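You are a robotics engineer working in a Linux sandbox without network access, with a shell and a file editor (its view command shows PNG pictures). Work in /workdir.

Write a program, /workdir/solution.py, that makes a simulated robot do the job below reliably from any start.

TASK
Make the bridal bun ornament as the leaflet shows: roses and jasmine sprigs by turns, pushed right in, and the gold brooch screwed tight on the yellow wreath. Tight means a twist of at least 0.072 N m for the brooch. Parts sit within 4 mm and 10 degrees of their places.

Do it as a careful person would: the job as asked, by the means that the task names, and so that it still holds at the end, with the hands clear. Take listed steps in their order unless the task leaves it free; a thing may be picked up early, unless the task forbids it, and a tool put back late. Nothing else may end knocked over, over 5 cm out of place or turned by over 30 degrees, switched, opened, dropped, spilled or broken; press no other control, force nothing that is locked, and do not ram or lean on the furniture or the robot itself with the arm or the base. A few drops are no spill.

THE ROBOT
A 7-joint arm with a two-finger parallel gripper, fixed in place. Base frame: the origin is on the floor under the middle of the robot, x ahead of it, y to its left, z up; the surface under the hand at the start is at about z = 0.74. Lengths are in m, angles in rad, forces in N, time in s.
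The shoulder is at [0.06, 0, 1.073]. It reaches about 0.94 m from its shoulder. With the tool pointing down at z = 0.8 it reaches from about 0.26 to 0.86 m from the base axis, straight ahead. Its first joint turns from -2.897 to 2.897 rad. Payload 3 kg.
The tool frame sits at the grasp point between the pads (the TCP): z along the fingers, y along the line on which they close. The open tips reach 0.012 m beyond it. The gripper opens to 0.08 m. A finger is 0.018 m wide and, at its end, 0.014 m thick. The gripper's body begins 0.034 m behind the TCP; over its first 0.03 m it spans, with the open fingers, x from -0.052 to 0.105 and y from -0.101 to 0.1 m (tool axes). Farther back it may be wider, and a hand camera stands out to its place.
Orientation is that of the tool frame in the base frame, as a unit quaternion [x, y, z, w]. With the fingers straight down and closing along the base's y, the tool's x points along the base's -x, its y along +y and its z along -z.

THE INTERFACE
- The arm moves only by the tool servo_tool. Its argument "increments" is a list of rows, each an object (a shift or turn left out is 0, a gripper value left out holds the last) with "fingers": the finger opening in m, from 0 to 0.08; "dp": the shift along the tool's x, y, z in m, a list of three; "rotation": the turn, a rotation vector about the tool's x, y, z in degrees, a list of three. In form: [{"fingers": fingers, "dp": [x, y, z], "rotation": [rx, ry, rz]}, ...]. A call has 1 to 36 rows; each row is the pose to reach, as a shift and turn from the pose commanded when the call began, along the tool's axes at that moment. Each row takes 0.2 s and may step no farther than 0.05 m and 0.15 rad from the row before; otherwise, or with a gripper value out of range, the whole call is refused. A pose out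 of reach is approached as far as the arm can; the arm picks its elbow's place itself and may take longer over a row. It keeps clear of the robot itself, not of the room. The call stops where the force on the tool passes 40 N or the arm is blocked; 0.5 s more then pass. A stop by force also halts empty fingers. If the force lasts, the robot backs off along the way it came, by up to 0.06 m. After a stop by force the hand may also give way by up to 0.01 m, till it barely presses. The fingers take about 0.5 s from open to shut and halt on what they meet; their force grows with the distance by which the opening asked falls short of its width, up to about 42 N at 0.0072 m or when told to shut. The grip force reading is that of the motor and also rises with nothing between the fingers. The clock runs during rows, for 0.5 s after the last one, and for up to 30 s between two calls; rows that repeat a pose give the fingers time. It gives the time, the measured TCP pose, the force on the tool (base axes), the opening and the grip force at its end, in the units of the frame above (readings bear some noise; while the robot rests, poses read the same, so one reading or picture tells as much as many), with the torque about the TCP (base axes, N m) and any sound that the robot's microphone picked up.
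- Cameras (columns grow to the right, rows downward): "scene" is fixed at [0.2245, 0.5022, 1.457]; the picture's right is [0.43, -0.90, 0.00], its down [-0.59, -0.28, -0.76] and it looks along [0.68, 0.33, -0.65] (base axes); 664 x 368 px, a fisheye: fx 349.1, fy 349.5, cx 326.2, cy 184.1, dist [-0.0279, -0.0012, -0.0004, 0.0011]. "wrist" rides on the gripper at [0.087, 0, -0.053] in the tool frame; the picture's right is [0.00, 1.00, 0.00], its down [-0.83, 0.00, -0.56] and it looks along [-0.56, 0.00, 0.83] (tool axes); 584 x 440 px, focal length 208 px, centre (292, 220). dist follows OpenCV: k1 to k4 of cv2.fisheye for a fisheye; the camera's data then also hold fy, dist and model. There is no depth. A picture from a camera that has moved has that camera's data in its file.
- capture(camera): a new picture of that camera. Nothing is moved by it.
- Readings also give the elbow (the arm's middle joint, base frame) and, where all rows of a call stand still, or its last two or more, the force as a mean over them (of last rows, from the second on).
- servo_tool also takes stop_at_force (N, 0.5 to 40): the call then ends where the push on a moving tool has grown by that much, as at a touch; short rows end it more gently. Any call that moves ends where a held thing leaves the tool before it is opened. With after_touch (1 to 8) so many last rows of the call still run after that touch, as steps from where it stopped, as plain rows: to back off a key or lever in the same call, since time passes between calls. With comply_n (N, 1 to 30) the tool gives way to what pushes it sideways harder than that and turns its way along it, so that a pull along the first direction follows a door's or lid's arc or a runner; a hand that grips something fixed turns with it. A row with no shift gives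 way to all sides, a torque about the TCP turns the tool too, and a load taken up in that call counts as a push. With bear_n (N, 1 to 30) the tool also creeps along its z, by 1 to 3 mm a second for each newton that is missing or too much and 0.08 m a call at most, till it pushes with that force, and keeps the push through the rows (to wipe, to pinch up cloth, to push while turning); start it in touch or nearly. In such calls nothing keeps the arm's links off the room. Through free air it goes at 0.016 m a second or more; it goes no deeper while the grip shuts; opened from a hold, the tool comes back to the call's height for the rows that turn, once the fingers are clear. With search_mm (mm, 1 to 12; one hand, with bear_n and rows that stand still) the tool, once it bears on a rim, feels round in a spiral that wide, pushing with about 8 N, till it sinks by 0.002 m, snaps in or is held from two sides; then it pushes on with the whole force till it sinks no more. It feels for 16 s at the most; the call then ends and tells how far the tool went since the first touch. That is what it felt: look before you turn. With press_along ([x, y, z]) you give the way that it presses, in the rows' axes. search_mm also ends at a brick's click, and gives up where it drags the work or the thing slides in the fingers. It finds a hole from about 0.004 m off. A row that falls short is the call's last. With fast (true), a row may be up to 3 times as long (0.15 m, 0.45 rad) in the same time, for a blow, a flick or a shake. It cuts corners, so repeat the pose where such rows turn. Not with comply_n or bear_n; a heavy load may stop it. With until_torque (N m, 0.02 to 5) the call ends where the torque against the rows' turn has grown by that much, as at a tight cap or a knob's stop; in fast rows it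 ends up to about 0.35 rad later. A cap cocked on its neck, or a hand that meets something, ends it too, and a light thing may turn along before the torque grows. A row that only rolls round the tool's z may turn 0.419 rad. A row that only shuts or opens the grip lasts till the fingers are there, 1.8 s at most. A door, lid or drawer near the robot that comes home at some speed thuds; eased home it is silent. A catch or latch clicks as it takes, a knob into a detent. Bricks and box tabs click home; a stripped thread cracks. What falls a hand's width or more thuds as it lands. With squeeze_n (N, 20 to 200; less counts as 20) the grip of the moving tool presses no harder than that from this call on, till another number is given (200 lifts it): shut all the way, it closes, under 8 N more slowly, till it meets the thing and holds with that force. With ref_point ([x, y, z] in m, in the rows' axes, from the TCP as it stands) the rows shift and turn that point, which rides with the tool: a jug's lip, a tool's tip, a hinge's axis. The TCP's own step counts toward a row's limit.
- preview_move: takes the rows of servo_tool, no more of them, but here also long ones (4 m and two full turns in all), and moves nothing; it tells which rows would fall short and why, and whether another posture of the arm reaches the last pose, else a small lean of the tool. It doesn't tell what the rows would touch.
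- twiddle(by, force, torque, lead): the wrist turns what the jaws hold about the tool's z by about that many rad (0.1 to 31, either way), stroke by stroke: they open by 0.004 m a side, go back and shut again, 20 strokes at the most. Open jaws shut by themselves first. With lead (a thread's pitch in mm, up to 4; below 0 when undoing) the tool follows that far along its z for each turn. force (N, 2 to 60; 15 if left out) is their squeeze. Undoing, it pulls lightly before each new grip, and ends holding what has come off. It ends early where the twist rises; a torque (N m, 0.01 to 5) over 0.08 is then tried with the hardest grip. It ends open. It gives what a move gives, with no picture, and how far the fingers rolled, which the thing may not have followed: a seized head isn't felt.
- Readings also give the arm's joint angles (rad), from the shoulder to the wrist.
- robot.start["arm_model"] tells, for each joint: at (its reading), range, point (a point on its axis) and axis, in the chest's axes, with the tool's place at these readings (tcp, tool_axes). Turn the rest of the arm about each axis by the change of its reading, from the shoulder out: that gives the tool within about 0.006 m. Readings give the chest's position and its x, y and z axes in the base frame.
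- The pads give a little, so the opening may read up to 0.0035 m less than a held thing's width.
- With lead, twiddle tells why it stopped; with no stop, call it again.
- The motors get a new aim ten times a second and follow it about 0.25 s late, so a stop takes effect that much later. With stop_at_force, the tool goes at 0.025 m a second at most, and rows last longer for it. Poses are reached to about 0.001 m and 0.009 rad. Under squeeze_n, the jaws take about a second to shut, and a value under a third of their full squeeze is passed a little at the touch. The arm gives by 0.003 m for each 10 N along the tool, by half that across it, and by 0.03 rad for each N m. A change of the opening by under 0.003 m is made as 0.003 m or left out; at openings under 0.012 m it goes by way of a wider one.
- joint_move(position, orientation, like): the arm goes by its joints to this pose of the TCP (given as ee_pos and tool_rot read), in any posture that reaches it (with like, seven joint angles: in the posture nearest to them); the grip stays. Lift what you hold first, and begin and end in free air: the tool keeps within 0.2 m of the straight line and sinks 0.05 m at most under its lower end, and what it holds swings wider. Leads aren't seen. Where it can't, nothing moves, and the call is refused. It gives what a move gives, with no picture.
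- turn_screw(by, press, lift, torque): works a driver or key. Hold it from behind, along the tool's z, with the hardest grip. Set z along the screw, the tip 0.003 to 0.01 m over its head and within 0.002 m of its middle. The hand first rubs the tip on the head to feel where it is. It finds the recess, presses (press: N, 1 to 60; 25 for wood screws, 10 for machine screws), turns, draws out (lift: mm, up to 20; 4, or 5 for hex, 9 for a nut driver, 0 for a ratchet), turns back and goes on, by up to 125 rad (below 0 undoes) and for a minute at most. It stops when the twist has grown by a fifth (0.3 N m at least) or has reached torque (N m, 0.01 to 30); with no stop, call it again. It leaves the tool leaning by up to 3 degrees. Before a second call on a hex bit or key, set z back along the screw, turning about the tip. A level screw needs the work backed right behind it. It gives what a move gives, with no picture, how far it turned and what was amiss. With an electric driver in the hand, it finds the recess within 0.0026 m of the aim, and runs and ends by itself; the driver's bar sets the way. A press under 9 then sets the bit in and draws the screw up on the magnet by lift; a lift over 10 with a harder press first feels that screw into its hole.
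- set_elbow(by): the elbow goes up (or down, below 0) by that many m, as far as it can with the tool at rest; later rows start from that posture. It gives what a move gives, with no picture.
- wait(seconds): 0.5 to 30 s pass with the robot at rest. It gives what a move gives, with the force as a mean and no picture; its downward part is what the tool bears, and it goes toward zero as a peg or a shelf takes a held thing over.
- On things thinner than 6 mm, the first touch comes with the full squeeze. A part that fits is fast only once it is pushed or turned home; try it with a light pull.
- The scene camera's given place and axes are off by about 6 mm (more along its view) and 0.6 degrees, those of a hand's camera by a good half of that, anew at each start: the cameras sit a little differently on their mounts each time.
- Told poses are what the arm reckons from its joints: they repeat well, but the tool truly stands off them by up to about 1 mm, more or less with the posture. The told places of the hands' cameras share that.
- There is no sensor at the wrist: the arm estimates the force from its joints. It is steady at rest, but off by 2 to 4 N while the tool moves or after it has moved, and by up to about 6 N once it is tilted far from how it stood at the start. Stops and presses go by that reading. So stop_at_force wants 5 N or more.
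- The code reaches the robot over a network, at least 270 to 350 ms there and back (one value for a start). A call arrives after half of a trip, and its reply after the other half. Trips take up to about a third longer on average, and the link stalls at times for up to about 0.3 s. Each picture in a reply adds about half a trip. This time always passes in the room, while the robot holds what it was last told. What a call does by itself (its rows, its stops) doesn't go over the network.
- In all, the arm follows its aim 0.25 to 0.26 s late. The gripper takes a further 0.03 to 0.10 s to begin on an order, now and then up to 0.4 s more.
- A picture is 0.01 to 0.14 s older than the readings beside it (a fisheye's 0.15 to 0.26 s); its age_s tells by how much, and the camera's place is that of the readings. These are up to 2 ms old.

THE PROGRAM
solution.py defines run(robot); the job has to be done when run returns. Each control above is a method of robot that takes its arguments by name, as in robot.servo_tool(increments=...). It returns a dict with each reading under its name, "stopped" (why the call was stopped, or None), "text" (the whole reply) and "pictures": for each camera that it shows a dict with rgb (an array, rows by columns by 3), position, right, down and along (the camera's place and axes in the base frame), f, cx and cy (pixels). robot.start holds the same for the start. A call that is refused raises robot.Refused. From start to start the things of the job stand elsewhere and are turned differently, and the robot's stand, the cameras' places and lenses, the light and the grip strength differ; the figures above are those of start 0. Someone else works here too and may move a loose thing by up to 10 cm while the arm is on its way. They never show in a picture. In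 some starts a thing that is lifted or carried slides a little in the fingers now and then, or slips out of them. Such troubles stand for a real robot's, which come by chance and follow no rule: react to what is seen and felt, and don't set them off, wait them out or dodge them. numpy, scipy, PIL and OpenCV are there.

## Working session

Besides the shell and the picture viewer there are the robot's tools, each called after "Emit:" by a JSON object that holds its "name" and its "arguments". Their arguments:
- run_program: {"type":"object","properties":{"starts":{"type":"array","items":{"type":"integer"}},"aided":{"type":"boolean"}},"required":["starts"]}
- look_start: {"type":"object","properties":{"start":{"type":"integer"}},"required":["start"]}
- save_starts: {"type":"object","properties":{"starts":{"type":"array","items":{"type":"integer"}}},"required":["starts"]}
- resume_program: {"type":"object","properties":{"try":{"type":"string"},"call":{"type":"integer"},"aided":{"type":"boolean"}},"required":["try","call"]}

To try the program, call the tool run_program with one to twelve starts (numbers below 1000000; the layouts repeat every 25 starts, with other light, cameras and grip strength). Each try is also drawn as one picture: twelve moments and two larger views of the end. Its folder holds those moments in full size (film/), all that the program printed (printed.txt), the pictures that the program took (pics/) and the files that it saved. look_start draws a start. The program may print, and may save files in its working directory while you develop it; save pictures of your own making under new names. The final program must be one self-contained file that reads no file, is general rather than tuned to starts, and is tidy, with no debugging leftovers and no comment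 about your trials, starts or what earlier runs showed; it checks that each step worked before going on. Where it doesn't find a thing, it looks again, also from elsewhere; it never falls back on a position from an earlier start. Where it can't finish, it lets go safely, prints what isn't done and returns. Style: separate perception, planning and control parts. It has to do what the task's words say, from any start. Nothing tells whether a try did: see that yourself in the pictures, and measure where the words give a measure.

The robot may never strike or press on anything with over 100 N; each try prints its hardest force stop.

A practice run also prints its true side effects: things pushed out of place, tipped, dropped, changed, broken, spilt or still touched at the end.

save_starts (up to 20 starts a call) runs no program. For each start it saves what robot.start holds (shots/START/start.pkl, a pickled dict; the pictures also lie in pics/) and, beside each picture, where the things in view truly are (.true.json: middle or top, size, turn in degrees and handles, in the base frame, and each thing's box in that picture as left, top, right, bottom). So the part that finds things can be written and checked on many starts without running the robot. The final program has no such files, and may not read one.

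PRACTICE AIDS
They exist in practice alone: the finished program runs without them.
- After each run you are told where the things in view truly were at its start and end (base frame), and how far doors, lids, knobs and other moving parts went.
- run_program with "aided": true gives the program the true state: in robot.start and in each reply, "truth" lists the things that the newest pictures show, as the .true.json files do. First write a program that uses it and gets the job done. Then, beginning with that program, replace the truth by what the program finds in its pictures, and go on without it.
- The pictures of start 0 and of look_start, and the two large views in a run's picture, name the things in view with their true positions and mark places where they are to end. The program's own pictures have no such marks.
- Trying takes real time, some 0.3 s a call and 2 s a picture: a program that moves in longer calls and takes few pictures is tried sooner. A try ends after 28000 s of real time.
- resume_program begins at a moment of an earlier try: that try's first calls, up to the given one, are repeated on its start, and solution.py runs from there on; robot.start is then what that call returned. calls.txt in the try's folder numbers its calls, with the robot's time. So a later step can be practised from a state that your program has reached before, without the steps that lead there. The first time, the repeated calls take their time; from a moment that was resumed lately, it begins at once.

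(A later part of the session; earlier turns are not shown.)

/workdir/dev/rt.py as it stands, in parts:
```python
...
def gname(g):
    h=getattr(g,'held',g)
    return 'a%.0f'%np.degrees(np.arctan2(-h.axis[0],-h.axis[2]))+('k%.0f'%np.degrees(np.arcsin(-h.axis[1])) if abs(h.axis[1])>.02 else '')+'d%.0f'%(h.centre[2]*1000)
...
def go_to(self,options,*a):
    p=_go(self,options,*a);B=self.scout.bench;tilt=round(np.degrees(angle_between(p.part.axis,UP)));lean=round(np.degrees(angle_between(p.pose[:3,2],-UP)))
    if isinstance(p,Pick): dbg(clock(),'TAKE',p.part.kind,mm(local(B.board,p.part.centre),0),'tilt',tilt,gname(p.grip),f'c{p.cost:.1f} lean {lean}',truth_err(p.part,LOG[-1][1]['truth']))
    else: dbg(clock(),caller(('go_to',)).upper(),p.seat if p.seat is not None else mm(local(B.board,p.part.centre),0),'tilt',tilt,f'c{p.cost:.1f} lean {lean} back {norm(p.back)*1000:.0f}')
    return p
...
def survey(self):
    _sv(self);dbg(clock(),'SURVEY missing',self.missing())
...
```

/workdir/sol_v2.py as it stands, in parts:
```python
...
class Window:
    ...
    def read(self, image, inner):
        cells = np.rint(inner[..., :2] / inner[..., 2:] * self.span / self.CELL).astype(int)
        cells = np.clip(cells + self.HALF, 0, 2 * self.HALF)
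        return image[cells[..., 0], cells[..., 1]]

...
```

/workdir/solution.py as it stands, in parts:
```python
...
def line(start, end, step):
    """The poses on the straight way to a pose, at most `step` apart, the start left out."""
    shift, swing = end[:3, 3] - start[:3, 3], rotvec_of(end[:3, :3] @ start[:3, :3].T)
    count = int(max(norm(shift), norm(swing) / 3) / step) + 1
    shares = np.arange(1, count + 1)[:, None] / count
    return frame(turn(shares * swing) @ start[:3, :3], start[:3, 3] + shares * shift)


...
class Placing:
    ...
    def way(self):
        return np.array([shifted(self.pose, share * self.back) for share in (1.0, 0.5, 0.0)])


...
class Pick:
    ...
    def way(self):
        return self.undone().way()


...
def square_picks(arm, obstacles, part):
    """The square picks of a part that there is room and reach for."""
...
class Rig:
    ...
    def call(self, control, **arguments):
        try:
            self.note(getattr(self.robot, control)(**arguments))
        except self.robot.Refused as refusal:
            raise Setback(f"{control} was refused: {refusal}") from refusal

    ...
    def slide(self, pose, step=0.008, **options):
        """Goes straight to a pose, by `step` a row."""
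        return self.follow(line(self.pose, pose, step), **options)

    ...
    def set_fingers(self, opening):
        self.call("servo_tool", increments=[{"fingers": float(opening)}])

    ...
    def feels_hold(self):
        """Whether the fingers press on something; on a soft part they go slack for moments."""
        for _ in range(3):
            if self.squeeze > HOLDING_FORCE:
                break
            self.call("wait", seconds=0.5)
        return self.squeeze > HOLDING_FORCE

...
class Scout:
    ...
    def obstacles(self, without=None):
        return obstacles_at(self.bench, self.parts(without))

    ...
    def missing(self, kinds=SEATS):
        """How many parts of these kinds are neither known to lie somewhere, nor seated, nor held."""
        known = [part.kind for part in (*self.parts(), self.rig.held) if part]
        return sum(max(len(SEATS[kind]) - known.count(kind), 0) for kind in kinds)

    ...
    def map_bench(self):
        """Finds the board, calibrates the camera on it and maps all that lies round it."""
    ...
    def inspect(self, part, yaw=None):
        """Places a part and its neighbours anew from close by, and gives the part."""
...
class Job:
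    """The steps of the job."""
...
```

View /tmp/w.png

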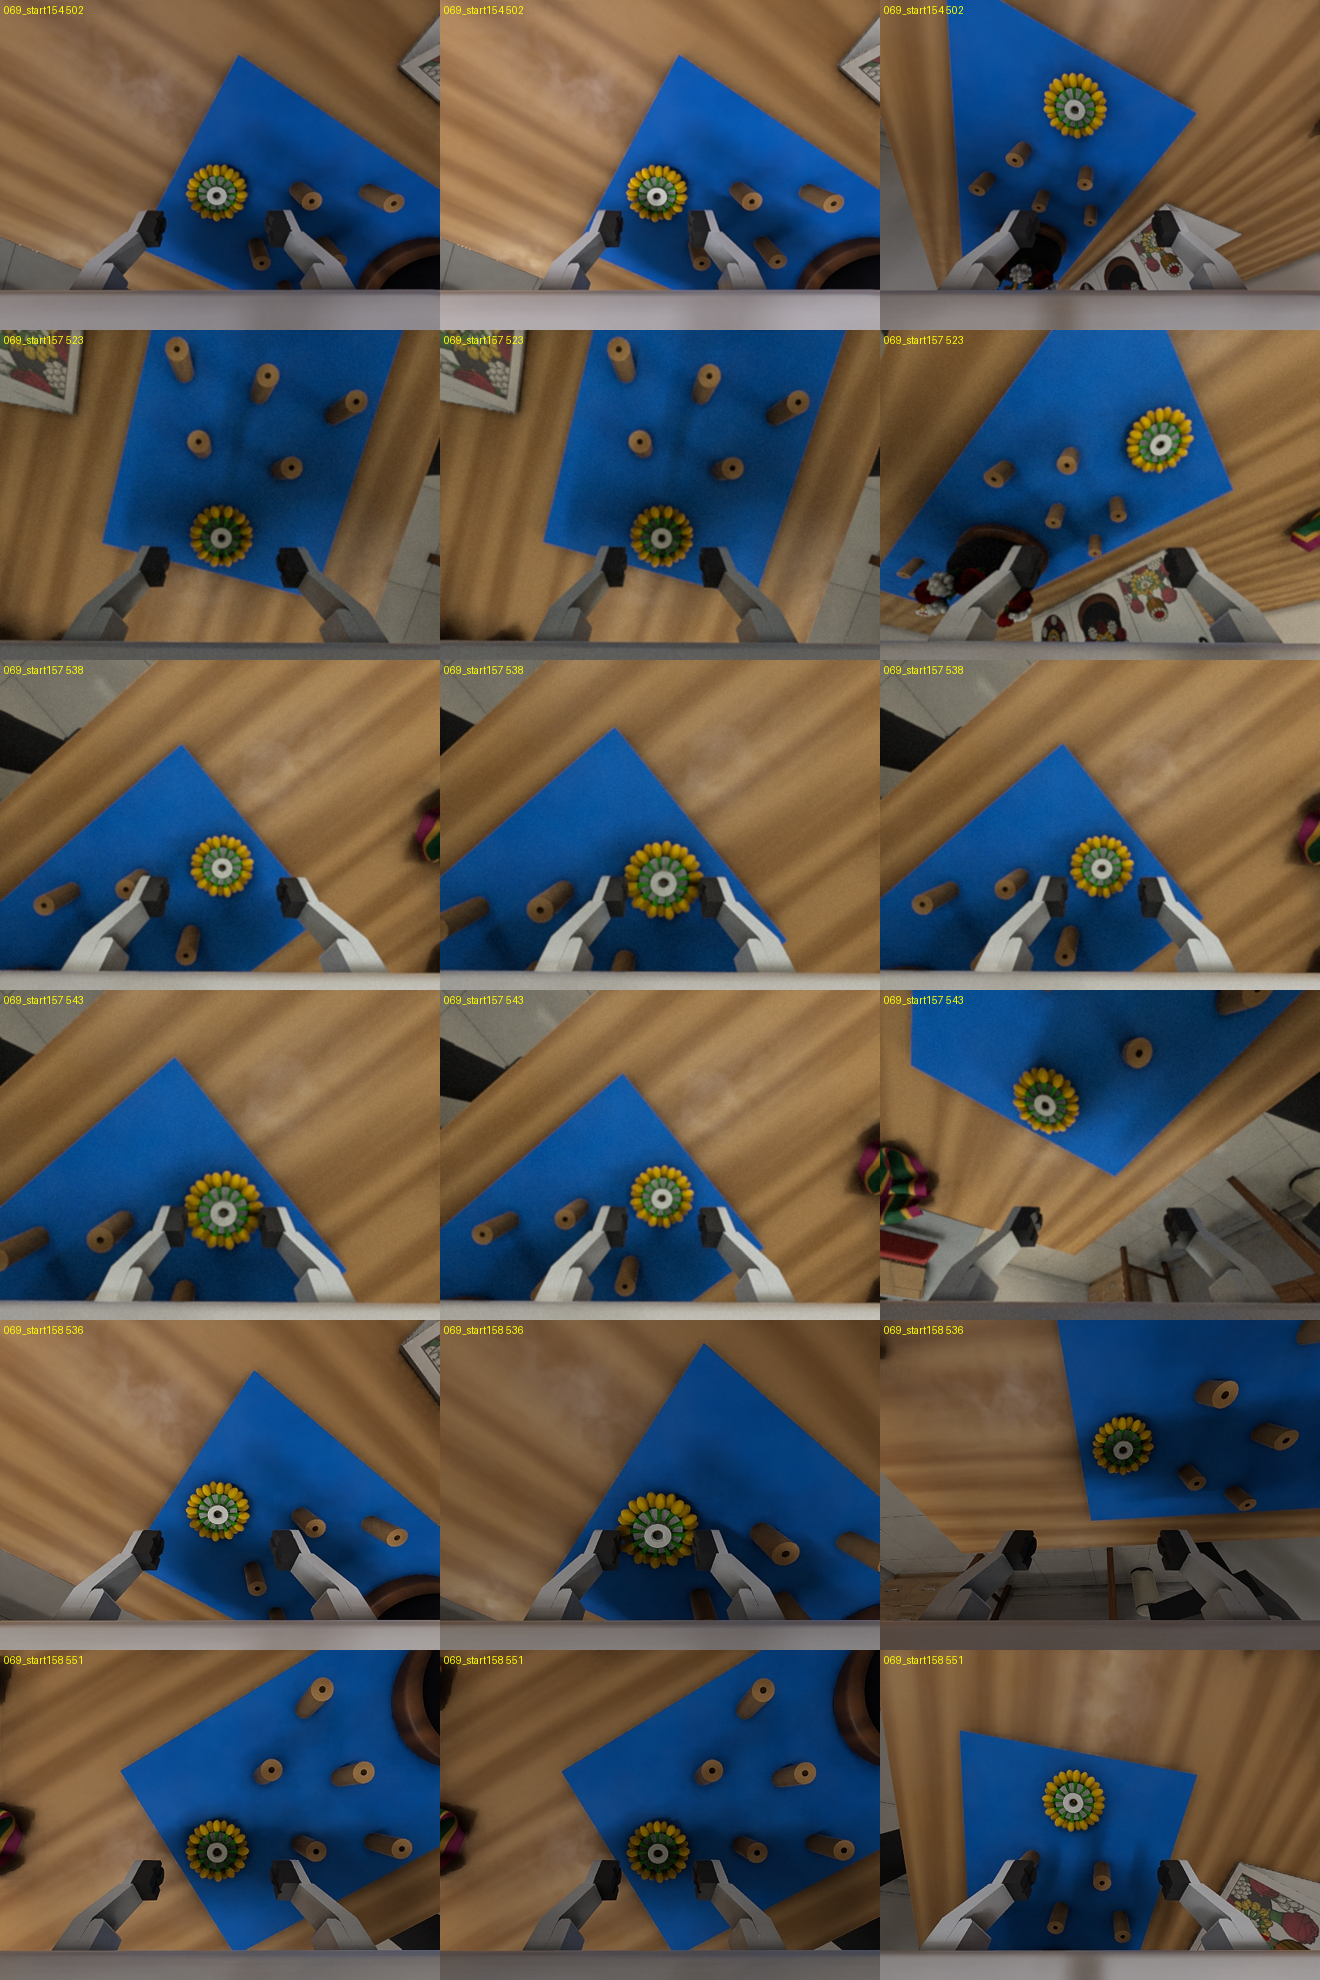

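```bash
cd /workdir; grep -n 'width=0.057' sol_v2.py sol_v1.py; grep -n -A12 'def shut_on' sol_v2.py; cat > dev/w25.py <<'E'
import glob,re,sys
for f in sorted(glob.glob('runs/0[4-9]*/dbg.txt')):
    if len(sys.argv)>1 and f[5:8]<sys.argv[1]: continue
    L=open(f).read().split('\n')
    for i,l in enumerate(L):
        if 'TAKE wreath' in l:
            s=[];res='?'
            for m in L[i+1:i+40]:
                k=re.search(r'\d (\w+) w([\d.]+)/([\d.]+)',m)
                if k and k[1]=='let_go': res='ok';break
                if k and float(k[2])<56: s.append(k[1][0]+k[2]+'/'+k[3]+('!' if 'left the' in m else ''))
                if 'SETBACK' in m: res=m.split('SETBACK')[1][4:24];break
            g=re.search(r'(\[.*?\]) tilt (\d+) (\S+)',l)
            print(f[5:8],f.split('start')[1].split('/')[0],g[1],g[2],g[3],' '.join(s[:3]+s[-1:]),res)
E
python dev/w25.py | cut -c1-130
```

```text
sol_v2.py:1230:        width=0.057, pinch=0.046, depths=((0.004, 0.0),), trusted=0.0125, waist=0.0,
sol_v1.py:1204:        width=0.057, pinch=0.046, depths=((0.004, 0.0),), waist=0.0, openings=((0.07, 0.0), (0.063, 0.5)),
1987:    def shut_on(self, grip):
1988-        """Shuts the fingers on a part, a second time if they stay slack."""
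1989-        for _ in range(2):
1990-            self.set_fingers(grip.pinch)
1991-            if self.stopped:
1992-                self.call("wait", seconds=1.0)
1993-            if self.feels_hold():
1994-                return
1995-            self.set_fingers(grip.opening)
1996-        raise Setback(f"the fingers miss the {grip.held.kind}")
1997-
1998-    def check_hold(self):
1999-        """Makes sure, by the grip's force or else by sight, that the part is still held."""
040 27 [-275,0,21] 0 a-20d4 s46.6/2.3 t46.4/2.7 s46.4/2.5 b46.4/2.0 ok
040 28 [-275,0,21] 0 a-20d4 s44.8/3.1! t44.5/1.9 s44.5/2.8 b44.5/2.9 ok
042 32 [-275,0,21] 0 a-30d4 s47.2/2.3 t46.6/1.8 s46.6/1.6 b46.6/1.5 ok
042 36 [-275,0,21] 0 a-30d4 s47.3/3.7 t46.8/2.1 s46.8/1.9 b46.8/1.8 ok
042 45 [-275,0,21] 0 a-30d4 s46.9/2.7 t46.7/1.9 s46.7/2.1 b46.7/2.5 ok
042 46 [-275,0,21] 0 a-30d4 s46.4/1.5 t46.4/2.2 s46.4/1.4 b46.4/1.4 ok
043 0 [-275,0,21] 0 a-0d4 s46.6/2.3 t46.4/2.3 r46.4/2.2 r30.7/20.3 ?
043 10 [-275,0,21] 0 a-0d4 s43.7/2.7! t46.0/0.0 f46.0/0.0 f46.0/0.1  wreath is not in th
043 12 [-276,0,21] 0 a-0d4 s46.4/1.6 t46.4/1.7 r46.4/1.3 r30.4/16.6 ?
043 13 [-275,0,21] 0 a-0d4 s45.5/5.4 t46.9/1.6 r46.9/1.7 r31.0/21.0 ?
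043 18 [-275,0,21] 0 a-0d4 s46.5/2.2 t46.5/2.2 r46.5/2.0 r30.6/20.1 ?
043 19 [-275,0,22] 0 a-10d4 s46.6/2.2 t46.6/1.9 r46.6/2.4 r31.0/20.1 ?
043 4 [-275,0,21] 0 a-0d4 s46.8/2.2 t46.5/2.1 r46.5/1.4 r31.1/19.4 ?
043 6 [-275,0,21] 0 a-0d4 s46.8/2.2 t46.8/1.6 r46.8/1.6 r31.0/16.0 ?
044 19 [-120,-45,22] 26 a-20d4 s46.4/2.5 t46.6/2.0 s46.6/2.6 b46.4/1.4 ok
045 6 [-242,60,11] 0 a-10d4 s47.2/3.9 t46.4/2.2 s46.4/2.0 b46.4/2.2 ok
047 51 [-275,0,21] 0 a-30d4 s47.4/3.2 t46.7/2.1 s46.7/1.5 b46.7/1.4 ok
047 54 [-275,0,20] 0 a-20d4 s46.5/2.6 t46.5/1.3 s46.5/2.3 b46.5/1.7 ok
047 55 [-275,0,21] 0 a-30d4 s47.3/3.1 t52.5/17.0! t54.9/22.6 b54.9/22.9 ok
047 56 [-275,0,21] 0 a-30d4 s46.7/2.5 t46.7/1.9 s46.7/2.4 b46.7/2.1 ok
047 58 [-275,0,21] 0 a-20d4 s47.4/3.5 t46.8/1.8 s46.8/1.9 b46.8/2.1 ok
047 59 [-275,0,21] 0 a-30d4 s46.5/1.9 t46.2/1.5 s46.5/1.8 b46.2/1.6 ok
047 60 [-275,0,21] 0 a-30d4 s46.6/1.8 t46.6/2.2 s46.6/2.7 b46.4/2.5 ok
047 62 [-275,0,21] 0 a-30d4 s46.5/1.8 t46.5/2.3 s46.5/1.9 b46.5/1.7 ok
047 63 [-275,0,21] 0 a-30d4 s46.6/1.7 t46.6/2.3 s46.6/2.2 b46.6/1.9 ok
047 64 [-275,0,21] 0 a-20d4 s46.9/2.8 t46.6/2.4 s46.6/2.0 b46.6/2.7 ok
047 65 [-275,0,21] 0 a-20d4 s46.5/2.5 t46.5/1.9 s46.5/2.1 b46.5/1.4 ok
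047 66 [-275,0,21] 0 a-30d4 s47.2/3.0 t46.8/1.8 s46.8/2.3 b46.4/1.9 ok
051 57 [-275,0,21] 0 a-30d4 s47.3/3.0 t46.6/1.9 s46.6/2.2 b46.8/2.1 ok
051 67 [-275,0,21] 0 a-30d4 s48.2/4.8 t46.3/1.6 s46.3/1.7 b46.3/1.4 ok
051 68 [-275,0,21] 0 a-30d4 s47.5/2.7 t46.6/1.7 s45.0/0.2! f45.0/0.0  wreath is not in th
051 69 [-275,0,21] 0 a-20d4 s46.7/2.7 t46.5/1.7 s46.5/2.1 b46.5/2.1 ok
051 70 [-275,0,21] 0 a-20d4 s46.5/2.5 t46.3/2.1 s46.3/1.9 b46.2/1.7 ok
051 71 [-275,0,21] 0 a-30d4 s46.8/2.2 t46.5/2.0 s46.5/1.4 b46.5/1.5 ok
051 72 [-275,0,21] 0 a-20d4 s44.5/4.2! s44.2/3.4 t44.2/3.5 b44.2/3.2 ok
051 73 [-275,0,21] 0 a-30d4 s44.3/2.8! s45.8/4.7 t46.4/2.4 b46.4/2.3 ok
051 74 [-275,0,21] 0 a-30d4 s46.6/1.7 t46.4/2.0 s46.4/1.8 b46.4/1.6 ok
051 83 [-275,0,20] 0 a-20d4 s47.8/3.8 t46.7/2.0 s46.7/1.2 b46.7/1.8 ok
051 84 [-275,0,21] 0 a-30d4 s46.8/3.5 t46.4/2.1 s46.4/2.0 b46.4/1.8 ok
051 86 [-275,0,21] 0 a-30d4 s46.5/2.4 t46.4/1.1 s46.4/1.2 b46.5/1.8 ok
052 68 [-102,-24,11] 0 a-18d7 s47.9/3.8 t45.8/1.6! t45.8/2.0 l45.8/2.3 ok
052 68 [-275,-75,11] 0 a-0d4 s47.3/2.9 t46.6/2.5 s46.6/1.4 b46.4/1.5 ok
053 68 [-99,-53,11] 0 a-0d4 s47.2/2.4 t46.9/1.3 s46.8/2.0 b47.0/2.4 ok
054 62 [-275,0,21] 0 a-30d4 s45.9/1.2 t46.2/1.7! t46.2/2.2 b46.2/1.7 P wreath
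054 63 [-275,0,21] 0 a-30d4 s46.9/2.7 t46.6/2.4 s46.6/2.6 b46.6/2.0 P wreath
054 69 [-275,0,21] 0 a-20d4 s46.5/2.8 t46.5/1.9 s46.5/2.4 b46.5/2.0 P wreath
054 84 [-275,0,21] 0 a-30d4 s46.8/3.0 t46.0/2.3! t46.0/1.8 b46.0/2.0 P wreath
054 86 [-275,0,21] 0 a-30d4 s46.5/2.2 t46.4/1.5 s46.4/1.5 b46.4/1.5 P wreath
056 109 [-275,0,21] 0 a-30d4 s47.2/3.1 t46.4/2.1 s46.4/2.1 b46.4/1.8 ok
056 112 [-275,0,21] 0 a-30d4 s47.3/3.0 t46.8/2.1 s46.8/1.8 b46.8/2.1 P wreath
056 112 [12,32,94] 0 a-20d4 s47.8/5.6 t46.8/2.1 s46.8/2.1 b46.8/3.0 ok
056 113 [-275,0,21] 0 a-30d4 s43.7/3.9! s55.5/29.2 t55.5/29.2 b55.1/29.5 P wreath
056 113 [20,0,94] 0 a-30d4 s43.7/3.4! s46.6/1.9 t45.9/0.0 f45.9/0.0  wreath is not in th
056 113 [18,3,83] 28 a-7k8d2   hand met something 
056 113 [19,5,81] 33 a-20d4   hand met something 
056 113 [20,4,79] 27 a10k7d4   hand met something 
056 113 [19,5,82] 34 a-16k-8d2   hand met something 
056 113 [20,4,79] 29 a11k7d3   hand met something 
056 113 [20,4,80] 26 a10d4   hand met something 
056 113 [19,5,81] 27 a10d4   hand met something 
056 113 [19,5,81] 35 a36k8d2   hand met something 
056 113 [19,5,81] 35 a-18k-8d3   hand met something 
056 113 [19,5,81] 27 a-10d4   hand met something 
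056 113 [19,5,82] 33 a-22k-7d1   hand met something 
056 113 [19,5,81] 33 a16k7d1   hand met something 
056 113 [18,5,79] 24 a-17k-7d3   hand met something 
056 113 [19,5,82] 28 a-40d4   hand met something 
056 113 [19,4,81] 34 a17k8d4   hand met something 
056 113 [19,5,80] 26 a10d4   hand met something 
056 113 [20,5,80] 29 a12k9d2   hand met something 
056 113 [19,5,81] 17 a40d4   wreath has moved
056 114 [-275,0,21] 0 a-20d4 s46.9/3.2 t46.5/2.4 s46.5/2.1 b46.5/2.4 P wreath
056 114 [19,8,93] 0 a-30d4 s46.2/2.8 t46.2/2.0! t46.2/2.5 b45.9/1.9 ok
056 115 [-275,0,22] 0 a-20d4 s46.5/3.4 t46.2/2.1 s46.2/1.9 b46.2/2.2 P wreath
056 115 [4,37,86] 28 a-10d4 s45.9/0.3 f46.2/0.2 f46.2/0.0 f46.2/0.1  fingers miss the wr
056 115 [-2,36,85] 21 a-20d4 s45.9/0.1 f45.9/0.0 f45.9/0.1 f45.9/0.0  wreath is not in th
056 115 [-3,37,84] 23 a-38k-9d4 s46.2/0.1 f46.2/0.1 f46.2/1.1 l45.9/0.1 ok
056 115 [-6,43,66] 27 a-40k-7d6   hand met something 
056 115 [-6,44,84] 43 a14d1 s46.9/3.7 t46.5/2.2 l46.5/1.9 l46.5/1.7 ok
056 115 [-282,-65,11] 0 a-0d4 s46.5/2.5 t46.2/2.4 s46.2/2.1 b46.2/2.0 ok
056 116 [-275,0,21] 0 a-30d4 s44.4/4.4! s54.7/26.1 t55.4/25.8 b55.4/25.1 P wreath
056 116 [4,-10,81] 33 a73k-2d14   wreath has moved
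056 116 [4,-10,81] 32 a1k3d8 s46.1/0.0 f46.1/0.0 f46.1/0.1 f46.1/0.1  fingers miss the wr
056 116 [15,-4,79] 30 a15k-8d10   wreath has moved
056 116 [15,-2,81] 33 a-13k8d7 s46.1/0.0 f46.1/0.1 f46.1/0.0 f46.1/0.1  fingers miss the wr
056 116 [10,-8,80] 34 a-2k-5d9 s46.1/0.2 f46.1/0.0 f46.1/0.0 f46.1/0.1  fingers miss the wr
056 116 [5,-10,80] 34 a-75k-7d15 s46.1/0.1 f46.1/0.1 f46.1/0.2 f46.1/0.0  fingers miss the wr
056 116 [1,-12,80] 32 a7k4d8 s45.8/7.2 t46.3/0.2! f46.3/0.1 f46.3/0.2  wreath is not in th
056 116 [-7,-6,80] 32 a-72k-8d11 s46.1/0.0 f46.1/0.1 f46.1/0.0 f46.1/0.1  fingers miss the wr
056 116 [-15,-8,79] 37 a9k-3d10 s44.9/2.6! s44.6/3.4 t44.6/3.2 l44.6/2.7 ok
056 116 [-276,-72,11] 0 a-0d4 s46.1/7.3 t46.3/1.4! t46.8/3.0 b46.8/1.8 ok
056 117 [-275,0,22] 0 a-30d4 s45.9/7.1 t48.1/9.2! t55.1/25.1 b55.4/24.9 P wreath
056 117 [-19,1,81] 38 a-8d7 s45.9/0.0 f45.9/0.0 f45.9/0.1 f45.9/0.0  fingers miss the wr
056 117 [-16,-3,81] 33 a-13k-7d7 s45.9/0.0 f45.9/0.1 f45.9/0.0 f45.9/0.0  fingers miss the wr
056 117 [-7,-9,82] 27 a8k-5d7 s45.9/0.1 f45.9/0.0 f45.9/0.1 f45.9/0.1  fingers miss the wr
056 117 [-18,3,80] 24 a73k-3d15   wreath has moved
056 117 [-22,1,78] 27 a-9k8d11 s46.2/0.0 f46.2/0.2 f46.2/0.0 f45.9/0.1  wreath is not in th
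056 117 [-22,6,80] 23 a-14k-8d8 s46.2/0.5 f46.2/0.1 f46.2/0.0 f46.2/0.2  fingers miss the wr
065 118 [-275,0,21] 0 a-30d4 s46.4/2.4 t46.4/1.2 s46.4/1.2 b46.4/1.4 ok
065 119 [-275,0,21] 0 a-30d4 s46.1/1.7 t46.1/2.2! t46.1/2.5 b46.1/1.9 ok
065 120 [-275,0,21] 0 a-20d4 s47.6/3.4 t46.6/3.0 s46.0/1.7! b46.2/2.3 ok
065 121 [-275,0,21] 0 a-30d4 s46.9/2.4 t46.7/2.1 s46.7/2.9 b46.7/2.4 ok
065 122 [-275,0,21] 0 a-20d4 s47.4/3.8 t46.7/1.1 s46.7/1.7 b46.4/1.2 ok
065 123 [-275,0,21] 0 a-20d4 s47.0/2.8 t46.5/1.9 s46.5/1.5 b46.5/1.6 ok
065 124 [-275,0,21] 0 a-20d4 s46.3/7.9 t47.3/7.5! t41.3/11.7 f46.1/0.0  wreath is not in th
065 124 [-275,0,20] 0 a-30d4 s46.1/1.1! s43.4/19.8 t55.0/24.7 b55.0/25.2 ok
065 137 [-275,0,21] 0 a-30d4 s47.3/3.3 t46.8/1.9 s46.8/2.2 b46.8/1.6 ok
065 138 [-275,0,21] 0 a-30d4 s47.0/2.3 t46.7/2.2 s46.7/2.2 b46.7/2.2 ok
065 139 [-275,0,21] 0 a-20d4 s47.2/3.6 t46.5/2.0 s46.5/1.6 b46.5/1.7 ok
065 140 [-275,0,21] 0 a-20d4 s45.3/6.4 t46.9/0.0! f47.9/7.8 f45.7/0.1  wreath is not in th
065 140 [-275,0,20] 0 a-30d4 s45.4/7.0 t45.7/1.7! t45.4/3.1 b45.4/2.2 ok
065 142 [-275,0,20] 0 a-20d4 s47.6/3.1 t46.8/2.4 s46.8/1.9 b46.8/2.0 ok
068 125 [-275,0,21] 0 a-30d4 s46.7/2.8 t46.4/2.1 s46.4/1.9 b46.4/1.6 ok
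068 126 [-275,0,21] 0 a-30d4 s47.2/3.0 t46.9/1.8 s46.9/2.3 b46.5/2.4 ok
068 127 [-275,0,21] 0 a-20d4 s46.4/3.2 t46.1/1.7 s46.1/2.2 b46.1/1.2 ok
068 128 [-275,0,20] 0 a-30d4 s46.7/2.6 t46.5/2.3 s46.5/2.3 b46.3/1.9 ok
068 129 [-275,0,21] 0 a-20d4 s44.6/2.5! s46.2/1.5 t46.2/2.1 b46.2/1.2 ok
068 130 [-275,0,22] 0 a-30d4 s47.4/3.2 t46.6/2.6 s46.6/1.6 b46.6/2.2 ok
068 134 [-275,0,21] 0 a-30d4 s46.5/1.6 t46.5/1.7 s46.5/1.3 b46.2/1.5 ok
068 147 [-275,0,20] 0 a-20d4 s46.9/3.3 t46.2/2.0 s46.2/1.7 b46.2/1.6 ok
071 157 [-275,0,21] 0 a-30d4 s46.5/3.2! s54.9/27.3 t54.9/26.9 b54.9/27.4 ok
071 158 [-275,0,21] 0 a-20d4 s43.7/4.2! s46.7/2.1 t45.5/0.1 f45.5/0.1  wreath is not in th
071 158 [-275,-1,20] 0 a-30d4 s47.1/3.3 t46.2/2.2 s46.2/2.4 b46.2/1.9 ok
```

```bash
cd /workdir; cat > dev/s30.py <<'E'
exec(open('/workdir/dev/rt.py').read())
def run(robot):
    j=Job(robot);s=j.scout;rig=j.rig
    s.map_bench()
    rng=np.random.default_rng(int(abs(robot.start['joint angles'][0])*1e4)+int(time.time()))
    V={'A':[[46]],'B':[[58],[46]],'C':[[58,54,50,46]],'E':[[58],[52],[46]],'F':[[50]]}
    out=open('res.txt','w')
    for rep in range(14):
        try:
            if s.missing(): s.survey()
            w=[p for p in s.loose if p.kind=='wreath'][0]
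            w=s.inspect(w)
            picks=sorted(square_picks(rig.arm,s.obstacles(w),w),key=lambda p:p.cost)
            picks=[p for p in picks if gname(p.grip) in('a-30d4','a-20d4') and p.opening>0.065][:40]
            pick=j.go_to([picks[k] for k in rng.permutation(len(picks))[:3]]);j.tried=[]
            for v in rng.permutation(list(V)):
                rig.slide(pick.pose,0.006)
                tr=[]
                def note(c): tr.append(f"{c}{rig.opening*1000:.1f}/{rig.squeeze}"+('!' if rig.stopped else ''))
                for rows in V[v]:
                    rig.call('servo_tool',increments=[{'fingers':x/1000} for x in rows]);note('s')
                    if rig.stopped: rig.call('wait',seconds=1.0);note('w')
                up=pick.way()[0]
                for _ in range(3):
                    steps=np.linalg.inv(rig.pose)@line(rig.pose,up,0.008)
                    rig.call('servo_tool',increments=[{'dp':x[:3,3].tolist()} for x in steps]);note('t')
                    if not rig.stopped: break
                ok=rig.feels_hold();note('f')
                print(v,'ok' if ok else 'FAIL',gname(pick.grip),*tr,file=out,flush=True)
                if ok: rig.slide(pick.pose,0.006)
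                rig.set_fingers(0.07)
                if not ok: break
            rig.slide(pick.way()[0])
        except Setback as e: print('setback',e)
    out.close()
E
echo "exec(open('/workdir/dev/s30.py').read())" > solution.py
```

```text
(no output)
```

Emit:
{"name": "run_program", "arguments": {"starts": [154,157,158,140], "aided": true}}

```text
start 154: the program ran to its end; ended at 788 s after 498 calls; force stops 0; side effects: none; picture: runs/073_start154/film.png
truly, at the start (base frame, m): rose pin middle [0.579, 0.29, 0.765], turned -174.0 degrees; jasmine sprig middle [0.523, 0.411, 0.765], turned 149.0 degrees; rose pin middle [0.359, 0.483, 0.765], turned -105.0 degrees; jasmine sprig middle [0.425, 0.694, 0.765], turned 156.0 degrees; rose pin middle [0.155, 0.803, 0.764], turned 176.0 degrees; jasmine sprig middle [0.364, 0.782, 0.757], turned 154.0 degrees; rose pin middle [0.688, 0.386, 0.765], turned -138.0 degrees; jasmine sprig middle [0.544, 0.366, 0.765], turned -118.0 degrees; rose pin middle [0.419, 0.347, 0.749], turned 2.0 degrees; jasmine sprig middle [0.441, 0.311, 0.766], turned 112.0 degrees; crown wreath middle [0.248, 0.739, 0.768], turned -45.0 degrees; brooch middle [0.634, 0.354, 0.771], turned 135.0 degrees
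truly, at the end (base frame, m): rose pin middle [0.577, 0.292, 0.765], turned -174.0 degrees; jasmine sprig middle [0.522, 0.413, 0.765], turned 148.0 degrees; rose pin middle [0.358, 0.486, 0.765], turned -105.0 degrees; jasmine sprig middle [0.424, 0.696, 0.765], turned 156.0 degrees; rose pin middle [0.155, 0.803, 0.764], turned 176.0 degrees; jasmine sprig middle [0.363, 0.784, 0.757], turned 154.0 degrees; rose pin middle [0.687, 0.387, 0.765], turned -138.0 degrees; jasmine sprig middle [0.542, 0.367, 0.765], turned -118.0 degrees; rose pin middle [0.419, 0.347, 0.749], turned 2.0 degrees; jasmine sprig middle [0.441, 0.311, 0.766], turned 112.0 degrees; crown wreath middle [0.248, 0.742, 0.768], turned -74.0 degrees; brooch middle [0.632, 0.355, 0.771], turned 135.0 degrees; bun pad middle [0.449, 0.553, 0.793], turned -45.0 degrees; bun board middle [0.442, 0.547, 0.759], turned -45.0 degrees; silk kerchief middle [0.25, 1.041, 0.765], its own corners [[0.187, 0.951, 0.804], [0.12, 1.047, 0.74], [0.376, 1.113, 0.741], [0.373, 0.989, 0.776]], 27% lying open; bun ornament leaflet middle [0.651, 0.717, 0.873], turned -47.0 degrees

start 157: the program ran to its end; ended at 777 s after 483 calls; force stops 0; side effects: none; picture: runs/073_start157/film.png
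truly, at the start (base frame, m): rose pin middle [0.291, 0.429, 0.762], turned -45.0 degrees; jasmine sprig middle [0.503, 0.414, 0.78], turned -5.0 degrees; rose pin middle [0.321, 0.4, 0.764], turned 9.0 degrees; jasmine sprig middle [0.367, 0.744, 0.766], turned 76.0 degrees; rose pin middle [0.412, 0.307, 0.749], turned -109.0 degrees; jasmine sprig middle [0.32, 0.737, 0.765], turned 23.0 degrees; rose pin middle [0.699, 0.23, 0.766], turned -164.0 degrees; jasmine sprig middle [0.445, 0.34, 0.765], turned 78.0 degrees; rose pin middle [0.08, 0.735, 0.749], turned -145.0 degrees; jasmine sprig middle [0.443, 0.274, 0.752], turned 31.0 degrees; crown wreath middle [0.213, 0.704, 0.768], turned -45.0 degrees; brooch middle [0.598, 0.318, 0.771], turned 135.0 degrees
truly, at the end (base frame, m): rose pin middle [0.294, 0.429, 0.764], turned -39.0 degrees; jasmine sprig middle [0.502, 0.414, 0.78], turned -5.0 degrees; rose pin middle [0.321, 0.4, 0.764], turned 9.0 degrees; jasmine sprig middle [0.367, 0.744, 0.766], turned 76.0 degrees; rose pin middle [0.41, 0.308, 0.749], turned -125.0 degrees; jasmine sprig middle [0.322, 0.738, 0.765], turned 23.0 degrees; rose pin middle [0.699, 0.23, 0.766], turned -164.0 degrees; jasmine sprig middle [0.445, 0.344, 0.765], turned 78.0 degrees; rose pin middle [0.08, 0.735, 0.749], turned -145.0 degrees; jasmine sprig middle [0.443, 0.275, 0.753], turned 45.0 degrees; crown wreath middle [0.212, 0.704, 0.768], turned -45.0 degrees; brooch middle [0.598, 0.318, 0.771], turned 135.0 degrees; bun pad middle [0.414, 0.516, 0.793], turned -45.0 degrees; bun board middle [0.407, 0.509, 0.759], turned -45.0 degrees; silk kerchief middle [0.215, 1.005, 0.765], its own corners [[0.152, 0.915, 0.804], [0.085, 1.011, 0.74], [0.341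, 1.077, 0.741], [0.338, 0.953, 0.776]], 27% lying open; bun ornament leaflet middle [0.615, 0.716, 0.873], turned -39.0 degrees

start 158: the program ran to its end; ended at 736 s after 439 calls; force stops 0; side effects: none; picture: runs/073_start158/film.png
truly, at the start (base frame, m): rose pin middle [0.551, 0.302, 0.765], turned 70.0 degrees; jasmine sprig middle [0.487, 0.443, 0.765], turned 21.0 degrees; rose pin middle [0.476, 0.737, 0.753], turned 172.0 degrees; jasmine sprig middle [0.411, 0.814, 0.749], turned 111.0 degrees; rose pin middle [0.167, 0.573, 0.764], turned 112.0 degrees; jasmine sprig middle [0.285, 0.793, 0.765], turned -12.0 degrees; rose pin middle [0.279, 0.684, 0.765], turned -156.0 degrees; jasmine sprig middle [0.448, 0.345, 0.764], turned -57.0 degrees; rose pin middle [0.343, 0.674, 0.765], turned -170.0 degrees; jasmine sprig middle [0.496, 0.349, 0.761], turned -97.0 degrees; crown wreath middle [0.213, 0.774, 0.768], turned -45.0 degrees; brooch middle [0.598, 0.389, 0.771], turned 135.0 degrees
truly, at the end (base frame, m): rose pin middle [0.552, 0.305, 0.765], turned 70.0 degrees; jasmine sprig middle [0.491, 0.444, 0.765], turned 22.0 degrees; rose pin middle [0.476, 0.737, 0.753], turned 172.0 degrees; jasmine sprig middle [0.411, 0.814, 0.749], turned 111.0 degrees; rose pin middle [0.167, 0.573, 0.764], turned 112.0 degrees; jasmine sprig middle [0.289, 0.792, 0.765], turned -12.0 degrees; rose pin middle [0.283, 0.685, 0.765], turned -156.0 degrees; jasmine sprig middle [0.448, 0.345, 0.764], turned -57.0 degrees; rose pin middle [0.347, 0.674, 0.765], turned -170.0 degrees; jasmine sprig middle [0.497, 0.351, 0.761], turned -97.0 degrees; crown wreath middle [0.213, 0.774, 0.768], turned -41.0 degrees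; brooch middle [0.598, 0.389, 0.771], turned 135.0 degrees; bun pad middle [0.415, 0.587, 0.793], turned -45.0 degrees; bun board middle [0.408, 0.579, 0.759], turned -45.0 degrees; silk kerchief middle [0.215, 1.076, 0.765], its own corners [[0.152, 0.986, 0.804], [0.085, 1.082, 0.74], [0.341, 1.148, 0.741], [0.338, 1.024, 0.776]], 27% lying open; bun ornament leaflet middle [0.595, 0.785, 0.873], turned -51.0 degrees

start 140: the program ran to its end; ended at 656 s after 406 calls; force stops 0; side effects: none; picture: runs/073_start140/film.png
truly, at the start (base frame, m): rose pin middle [0.453, 0.336, 0.766], turned 121.0 degrees; jasmine sprig middle [0.528, 0.563, 0.765], turned 112.0 degrees; rose pin middle [0.136, 0.755, 0.765], turned 55.0 degrees; jasmine sprig middle [0.377, 0.771, 0.765], turned -110.0 degrees; rose pin middle [0.284, 0.466, 0.753], turned -142.0 degrees; jasmine sprig middle [0.326, 0.834, 0.756], turned 68.0 degrees; rose pin middle [0.405, 0.459, 0.765], turned -103.0 degrees; jasmine sprig middle [0.45, 0.431, 0.78], turned -125.0 degrees; rose pin middle [0.28, 0.443, 0.764], turned -124.0 degrees; jasmine sprig middle [0.491, 0.37, 0.765], turned 127.0 degrees; crown wreath middle [0.213, 0.774, 0.768], turned -45.0 degrees; brooch middle [0.598, 0.389, 0.771], turned 135.0 degrees
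truly, at the end (base frame, m): jasmine sprig middle [0.528, 0.563, 0.765], turned 112.0 degrees; rose pin middle [0.136, 0.754, 0.765], turned 55.0 degrees; jasmine sprig middle [0.378, 0.771, 0.765], turned -110.0 degrees; jasmine sprig middle [0.327, 0.835, 0.756], turned 75.0 degrees; crown wreath middle [0.214, 0.775, 0.768], turned -54.0 degrees; brooch middle [0.599, 0.389, 0.771], turned 135.0 degrees; bun pad middle [0.415, 0.587, 0.793], turned -45.0 degrees; bun board middle [0.408, 0.579, 0.759], turned -45.0 degrees; silk kerchief middle [0.215, 1.076, 0.765], its own corners [[0.152, 0.986, 0.804], [0.085, 1.082, 0.74], [0.341, 1.148, 0.741], [0.338, 1.024, 0.776]], 27% lying open; bun ornament leaflet middle [0.595, 0.781, 0.873], turned -48.0 degrees
```

```bash
cd /workdir; cat > dev/w26.py <<'E'
import glob,sys,collections
C=collections.defaultdict(lambda:[0,0,0,0])
for f in sorted(sum((glob.glob(f'runs/{r}*/res.txt') for r in sys.argv[1:]),[])):
    for l in open(f):
        w=l.split();c=C[w[0]];c[0]+=1;c[1]+=w[1]!='ok';c[2]+='!' in l;c[3]+=any(float(x.split('/')[1].rstrip('!'))>12 for x in w[3:])
        if w[1]!='ok': print(f[14:17],l.strip())
for k in sorted(C): print(k,'n fail chatter rigid',C[k])
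E
python dev/w26.py 073
```

```text
140 B FAIL a-20d4 s58.0/0.0 s44.4/3.6! w46.9/7.4 t47.1/0.0 f47.1/0.1
140 B FAIL a-20d4 s57.9/0.1 s43.9/3.4! w46.0/0.6 t45.7/0.4! t45.7/0.1 f45.7/0.0
140 B FAIL a-30d4 s57.8/0.1 s43.9/3.5! w47.9/9.1 t45.7/0.0 f45.7/0.1
140 F FAIL a-20d4 s48.4/2.4! w51.4/0.5 t51.2/0.1 f51.2/0.1
140 C FAIL a-30d4 s43.9/4.2! w42.1/14.6 t43.9/3.5! t47.1/0.1 f47.1/0.1
140 B FAIL a-20d4 s58.3/0.2 s46.0/7.7 t47.4/3.1! t46.4/0.0 f46.4/0.1
140 C FAIL a-20d4 s46.6/1.7! w47.4/3.2 t46.9/0.0 f46.9/0.0
140 A FAIL a-20d4 s43.8/3.7! w44.2/3.5 t46.0/0.0 f46.0/0.1
140 A FAIL a-20d4 s44.5/3.8! w43.9/3.8 t46.0/0.1 f46.0/0.1
140 A FAIL a-20d4 s42.8/3.4! w45.9/2.4 t46.4/0.0 f46.4/0.0
140 C FAIL a-20d4 s43.9/4.4! w46.0/3.0 t45.7/0.1 f45.7/0.1
154 A FAIL a-30d4 s46.7/6.6 t47.3/2.0! t46.2/0.1! t46.2/0.1 f46.2/0.0
154 E FAIL a-20d4 s57.8/0.0 s52.1/2.8 s45.4/13.1 t45.9/0.0! t45.9/0.0 f45.9/0.1
154 E FAIL a-20d4 s58.1/0.1 s50.5/16.1 s42.7/14.1! w47.0/5.1 t45.9/0.2 f45.9/0.0
154 F FAIL a-20d4 s51.0/2.2 t50.2/0.5! t50.5/0.0 f50.5/0.0
154 C FAIL a-20d4 s45.6/20.0! w46.2/2.2 t45.1/0.0 f45.1/0.0
154 A FAIL a-20d4 s46.2/5.9 t48.3/3.5! t45.1/2.1! t46.2/0.1 f46.2/0.1
157 F FAIL a-20d4 s47.7/2.7! w50.2/2.6 t50.2/0.1 f50.2/0.1
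157 A FAIL a-20d4 s45.6/7.7 t46.8/0.0! t48.4/5.8! t45.6/0.1! f45.6/0.1
157 F FAIL a-20d4 s48.0/2.5! w50.5/1.3 t49.6/0.0 f49.6/0.0
157 B FAIL a-20d4 s58.3/0.0 s45.6/7.6 t47.1/0.7! t45.9/0.0! t45.9/0.0 f45.9/0.0
157 A FAIL a-20d4 s45.6/6.3 t43.7/2.4! t46.2/0.1 f46.2/0.1
157 E FAIL a-20d4 s58.0/0.1 s49.3/3.0! w48.0/14.7 s44.3/2.7! w46.5/8.0 t46.2/0.0 f46.2/0.0
157 A FAIL a-20d4 s45.6/6.7 t47.1/0.7! t45.6/0.1! t45.6/0.1 f45.6/0.1
158 F FAIL a-20d4 s47.8/2.8! w50.4/1.2 t50.4/0.0 f50.4/0.0
158 F FAIL a-20d4 s49.7/1.1! w46.2/14.6 t49.9/0.1 f49.9/0.0
158 B FAIL a-30d4 s58.2/0.0 s44.2/3.9! w46.7/3.0 t45.5/0.0! t45.5/0.1 f45.5/0.0
158 A FAIL a-20d4 s45.5/7.9 t46.5/0.0! t46.5/0.1 f46.5/0.1
158 B FAIL a-20d4 s58.0/0.0 s46.2/0.6! w42.6/16.4 t46.0/0.0! t46.0/0.0 f46.0/0.0
158 A FAIL a-20d4 s46.2/6.4 t44.2/4.2! t47.1/0.2 f47.1/0.0
158 A FAIL a-20d4 s46.0/0.3! w44.4/21.7 t46.2/0.1! t46.2/0.0 f46.2/0.0
158 A FAIL a-30d4 s46.2/8.1 t40.7/11.1! t45.8/0.2 f45.8/0.1
A n fail chatter rigid [42, 12, 39, 4]
B n fail chatter rigid [36, 7, 25, 5]
C n fail chatter rigid [40, 4, 31, 7]
E n fail chatter rigid [40, 3, 40, 8]
F n fail chatter rigid [35, 6, 31, 2]
```

```bash
cd /workdir; cat runs/073*/res.txt | awk '{n[$3]++; if($2!="ok")f[$3]++} END{for(k in n)print k,n[k],f[k]}'; head -36 runs/073_start158/res.txt; echo; head -24 runs/073_start154/res.txt
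```

```text
a-20d4 172 27
a-30d4 21 5
C ok a-20d4 s46.7/1.3! w55.0/26.1 t44.6/4.0! t44.4/2.1 f44.4/2.1
A ok a-20d4 s46.0/0.8! w46.0/3.3 t45.8/2.6! t45.8/2.7 f45.8/2.7
E ok a-20d4 s57.7/0.0 s52.2/1.6 s45.5/2.0! w45.5/2.2 t45.8/2.4 f45.8/2.4
B ok a-20d4 s57.5/0.1 s47.1/4.2 t46.5/2.2 f46.5/2.2
F FAIL a-20d4 s47.8/2.8! w50.4/1.2 t50.4/0.0 f50.4/0.0
A ok a-20d4 s44.4/3.7! w45.3/2.2 t45.5/2.6 f45.5/2.6
E ok a-20d4 s58.2/0.0 s50.6/1.2! w50.6/0.5 s45.5/0.2! w46.2/1.7 t46.2/2.1 f46.2/2.1
F ok a-20d4 s47.8/2.8! w50.4/1.2 t50.4/1.3 f50.4/1.3
B ok a-20d4 s57.7/0.1 s46.7/2.4 t46.7/2.2 f46.7/2.2
C ok a-20d4 s44.4/3.9! w45.3/2.6 t45.5/2.2 f45.5/2.2
A ok a-20d4 s44.4/4.0! w46.0/4.5 t45.3/2.8 f45.3/2.8
F ok a-20d4 s48.1/2.6! w48.8/1.9 t48.8/1.2 f48.8/1.2
C ok a-20d4 s46.7/2.4 t46.5/2.2 f46.5/2.2
E ok a-20d4 s58.4/0.1 s50.6/1.4! w50.4/1.2 s43.9/3.9! w46.7/2.0 t46.7/1.8 f46.7/1.8
B ok a-20d4 s57.5/0.1 s46.9/3.9 t46.2/2.2 f46.2/2.2
B ok a-30d4 s58.0/0.1 s44.4/4.3! w45.5/2.8 t45.5/3.0 f45.5/3.0
A ok a-30d4 s46.7/2.8 t46.5/3.1 f46.5/3.1
C ok a-30d4 s46.2/2.0 t46.0/2.3! t46.0/2.1 f46.0/2.1
E ok a-30d4 s58.2/0.1 s50.8/2.2! w50.8/2.4 s45.8/0.0! w46.5/2.0 t46.5/1.7 f46.5/1.7
F ok a-30d4 s47.6/3.1! w50.1/2.4 t50.4/2.2 f50.4/2.2
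F FAIL a-20d4 s49.7/1.1! w46.2/14.6 t49.9/0.1 f49.9/0.0
E ok a-20d4 s57.7/0.0 s52.2/0.9 s40.3/10.0! w46.5/2.3 t46.2/2.1 f46.2/2.1
B ok a-20d4 s58.2/0.1 s43.7/3.2! w46.5/1.6 t46.5/1.6 f46.5/1.6
A ok a-20d4 s44.2/3.6! w45.5/2.1 t45.5/1.8 f45.5/1.8
F ok a-20d4 s47.6/2.9! w50.6/2.6 t50.4/1.8 f50.4/1.8
C ok a-20d4 s46.5/3.1 t46.2/2.4 f46.2/2.4
A ok a-30d4 s44.2/3.1! w46.0/2.2 t46.0/2.0 f46.0/2.0
B FAIL a-30d4 s58.2/0.0 s44.2/3.9! w46.7/3.0 t45.5/0.0! t45.5/0.1 f45.5/0.0
F ok a-20d4 s50.6/2.4 t49.9/1.3! t49.9/0.6 f49.9/0.6
E ok a-20d4 s58.2/0.0 s51.7/0.9! w52.2/0.7 s44.9/1.7! w45.3/3.0 t45.3/3.0 f45.3/3.0
A FAIL a-20d4 s45.5/7.9 t46.5/0.0! t46.5/0.1 f46.5/0.1
B FAIL a-20d4 s58.0/0.0 s46.2/0.6! w42.6/16.4 t46.0/0.0! t46.0/0.0 f46.0/0.0
A FAIL a-20d4 s46.2/6.4 t44.2/4.2! t47.1/0.2 f47.1/0.0
A FAIL a-20d4 s46.0/0.3! w44.4/21.7 t46.2/0.1! t46.2/0.0 f46.2/0.0
E ok a-20d4 s58.0/0.1 s50.4/1.8! w53.4/1.9 s43.9/4.4! w46.7/2.4 t46.5/2.1 f46.5/2.1
C ok a-20d4 s46.5/2.8 t46.2/2.0! t46.2/2.4 f46.2/2.4

C ok a-30d4 s45.9/1.3! w47.3/3.0 t46.7/1.6 f46.7/1.6
E ok a-30d4 s57.5/0.1 s51.8/1.7 s45.6/2.8! w45.6/1.9 t45.6/1.9 f45.6/1.9
F ok a-30d4 s50.8/2.3 t50.2/0.7! t50.2/1.0 f50.2/1.0
B ok a-30d4 s58.1/0.0 s46.4/1.6 t46.4/2.6 f46.4/2.6
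A FAIL a-30d4 s46.7/6.6 t47.3/2.0! t46.2/0.1! t46.2/0.1 f46.2/0.0
A ok a-20d4 s46.2/2.8 t46.2/2.1! t46.2/2.2 f46.2/2.2
E ok a-20d4 s57.8/0.1 s51.8/1.4 s46.2/0.2! w46.7/2.8 t46.7/2.7 f46.7/2.7
F ok a-20d4 s50.8/2.0 t50.5/1.3 f50.5/1.3
C ok a-20d4 s43.5/1.9! w46.4/1.9 t46.7/2.6 f46.7/2.6
B ok a-20d4 s57.8/0.1 s47.0/2.8 t46.7/2.1 f46.7/2.1
E ok a-20d4 s57.8/0.1 s52.1/2.1 s45.1/3.6! w44.8/2.7 t44.8/2.5 f44.8/2.5
F ok a-20d4 s51.0/1.8 t50.5/1.5 f50.5/1.5
A ok a-20d4 s46.7/6.4 t47.3/2.6! t45.9/0.8! t46.7/1.7 f46.7/1.7
B ok a-20d4 s58.3/0.0 s46.7/5.3 t47.0/2.2! t46.7/1.5 f46.7/1.5
C ok a-20d4 s46.4/0.0! w47.0/2.6 t46.7/1.9 f46.7/1.9
E FAIL a-20d4 s57.8/0.0 s52.1/2.8 s45.4/13.1 t45.9/0.0! t45.9/0.0 f45.9/0.1
C ok a-20d4 s47.3/2.7 t46.7/2.0 f46.7/2.0
F ok a-20d4 s51.0/2.6 t50.2/1.1! t50.2/1.7 f50.2/1.7
E FAIL a-20d4 s58.1/0.1 s50.5/16.1 s42.7/14.1! w47.0/5.1 t45.9/0.2 f45.9/0.0
B ok a-20d4 s58.1/0.0 s49.7/9.9 t55.4/20.6 f55.4/20.6
C ok a-20d4 s47.0/2.4 t46.7/2.0 f46.7/2.0
A ok a-20d4 s47.0/2.7 t46.7/1.4 f46.7/1.4
F ok a-20d4 s50.5/1.7 t50.2/1.0! t50.2/1.1 f50.2/1.1
E ok a-20d4 s57.5/0.0 s52.7/1.8 s42.1/13.3! w47.0/1.7 t46.7/1.8 f46.7/1.8
```

```bash
cd /workdir; python - <<'E'
s=open('dev/s30.py').read()
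s=s.replace("V={'A':[[46]],'B':[[58],[46]],'C':[[58,54,50,46]],'E':[[58],[52],[46]],'F':[[50]]}","V={'G':[[46]],'G ':[[46]],'G  ':[[46]],'I':[[58,54,50,46]],'I ':[[58,54,50,46]]}")
s=s.replace("""                    if rig.stopped: rig.call('wait',seconds=1.0);note('w')
""","""                    for _ in range(8):
                        b=rig.opening,rig.squeeze,rig.stopped
                        rig.call('wait',seconds=1.0);note('w')
                        if not b[2] and abs(b[0]-rig.opening)<0.0004 and abs(b[1]-rig.squeeze)<1.2: break
""")
open('dev/s31.py','w').write(s)
E
echo "exec(open('/workdir/dev/s31.py').read())" > solution.py
```

```text
(no output)
```

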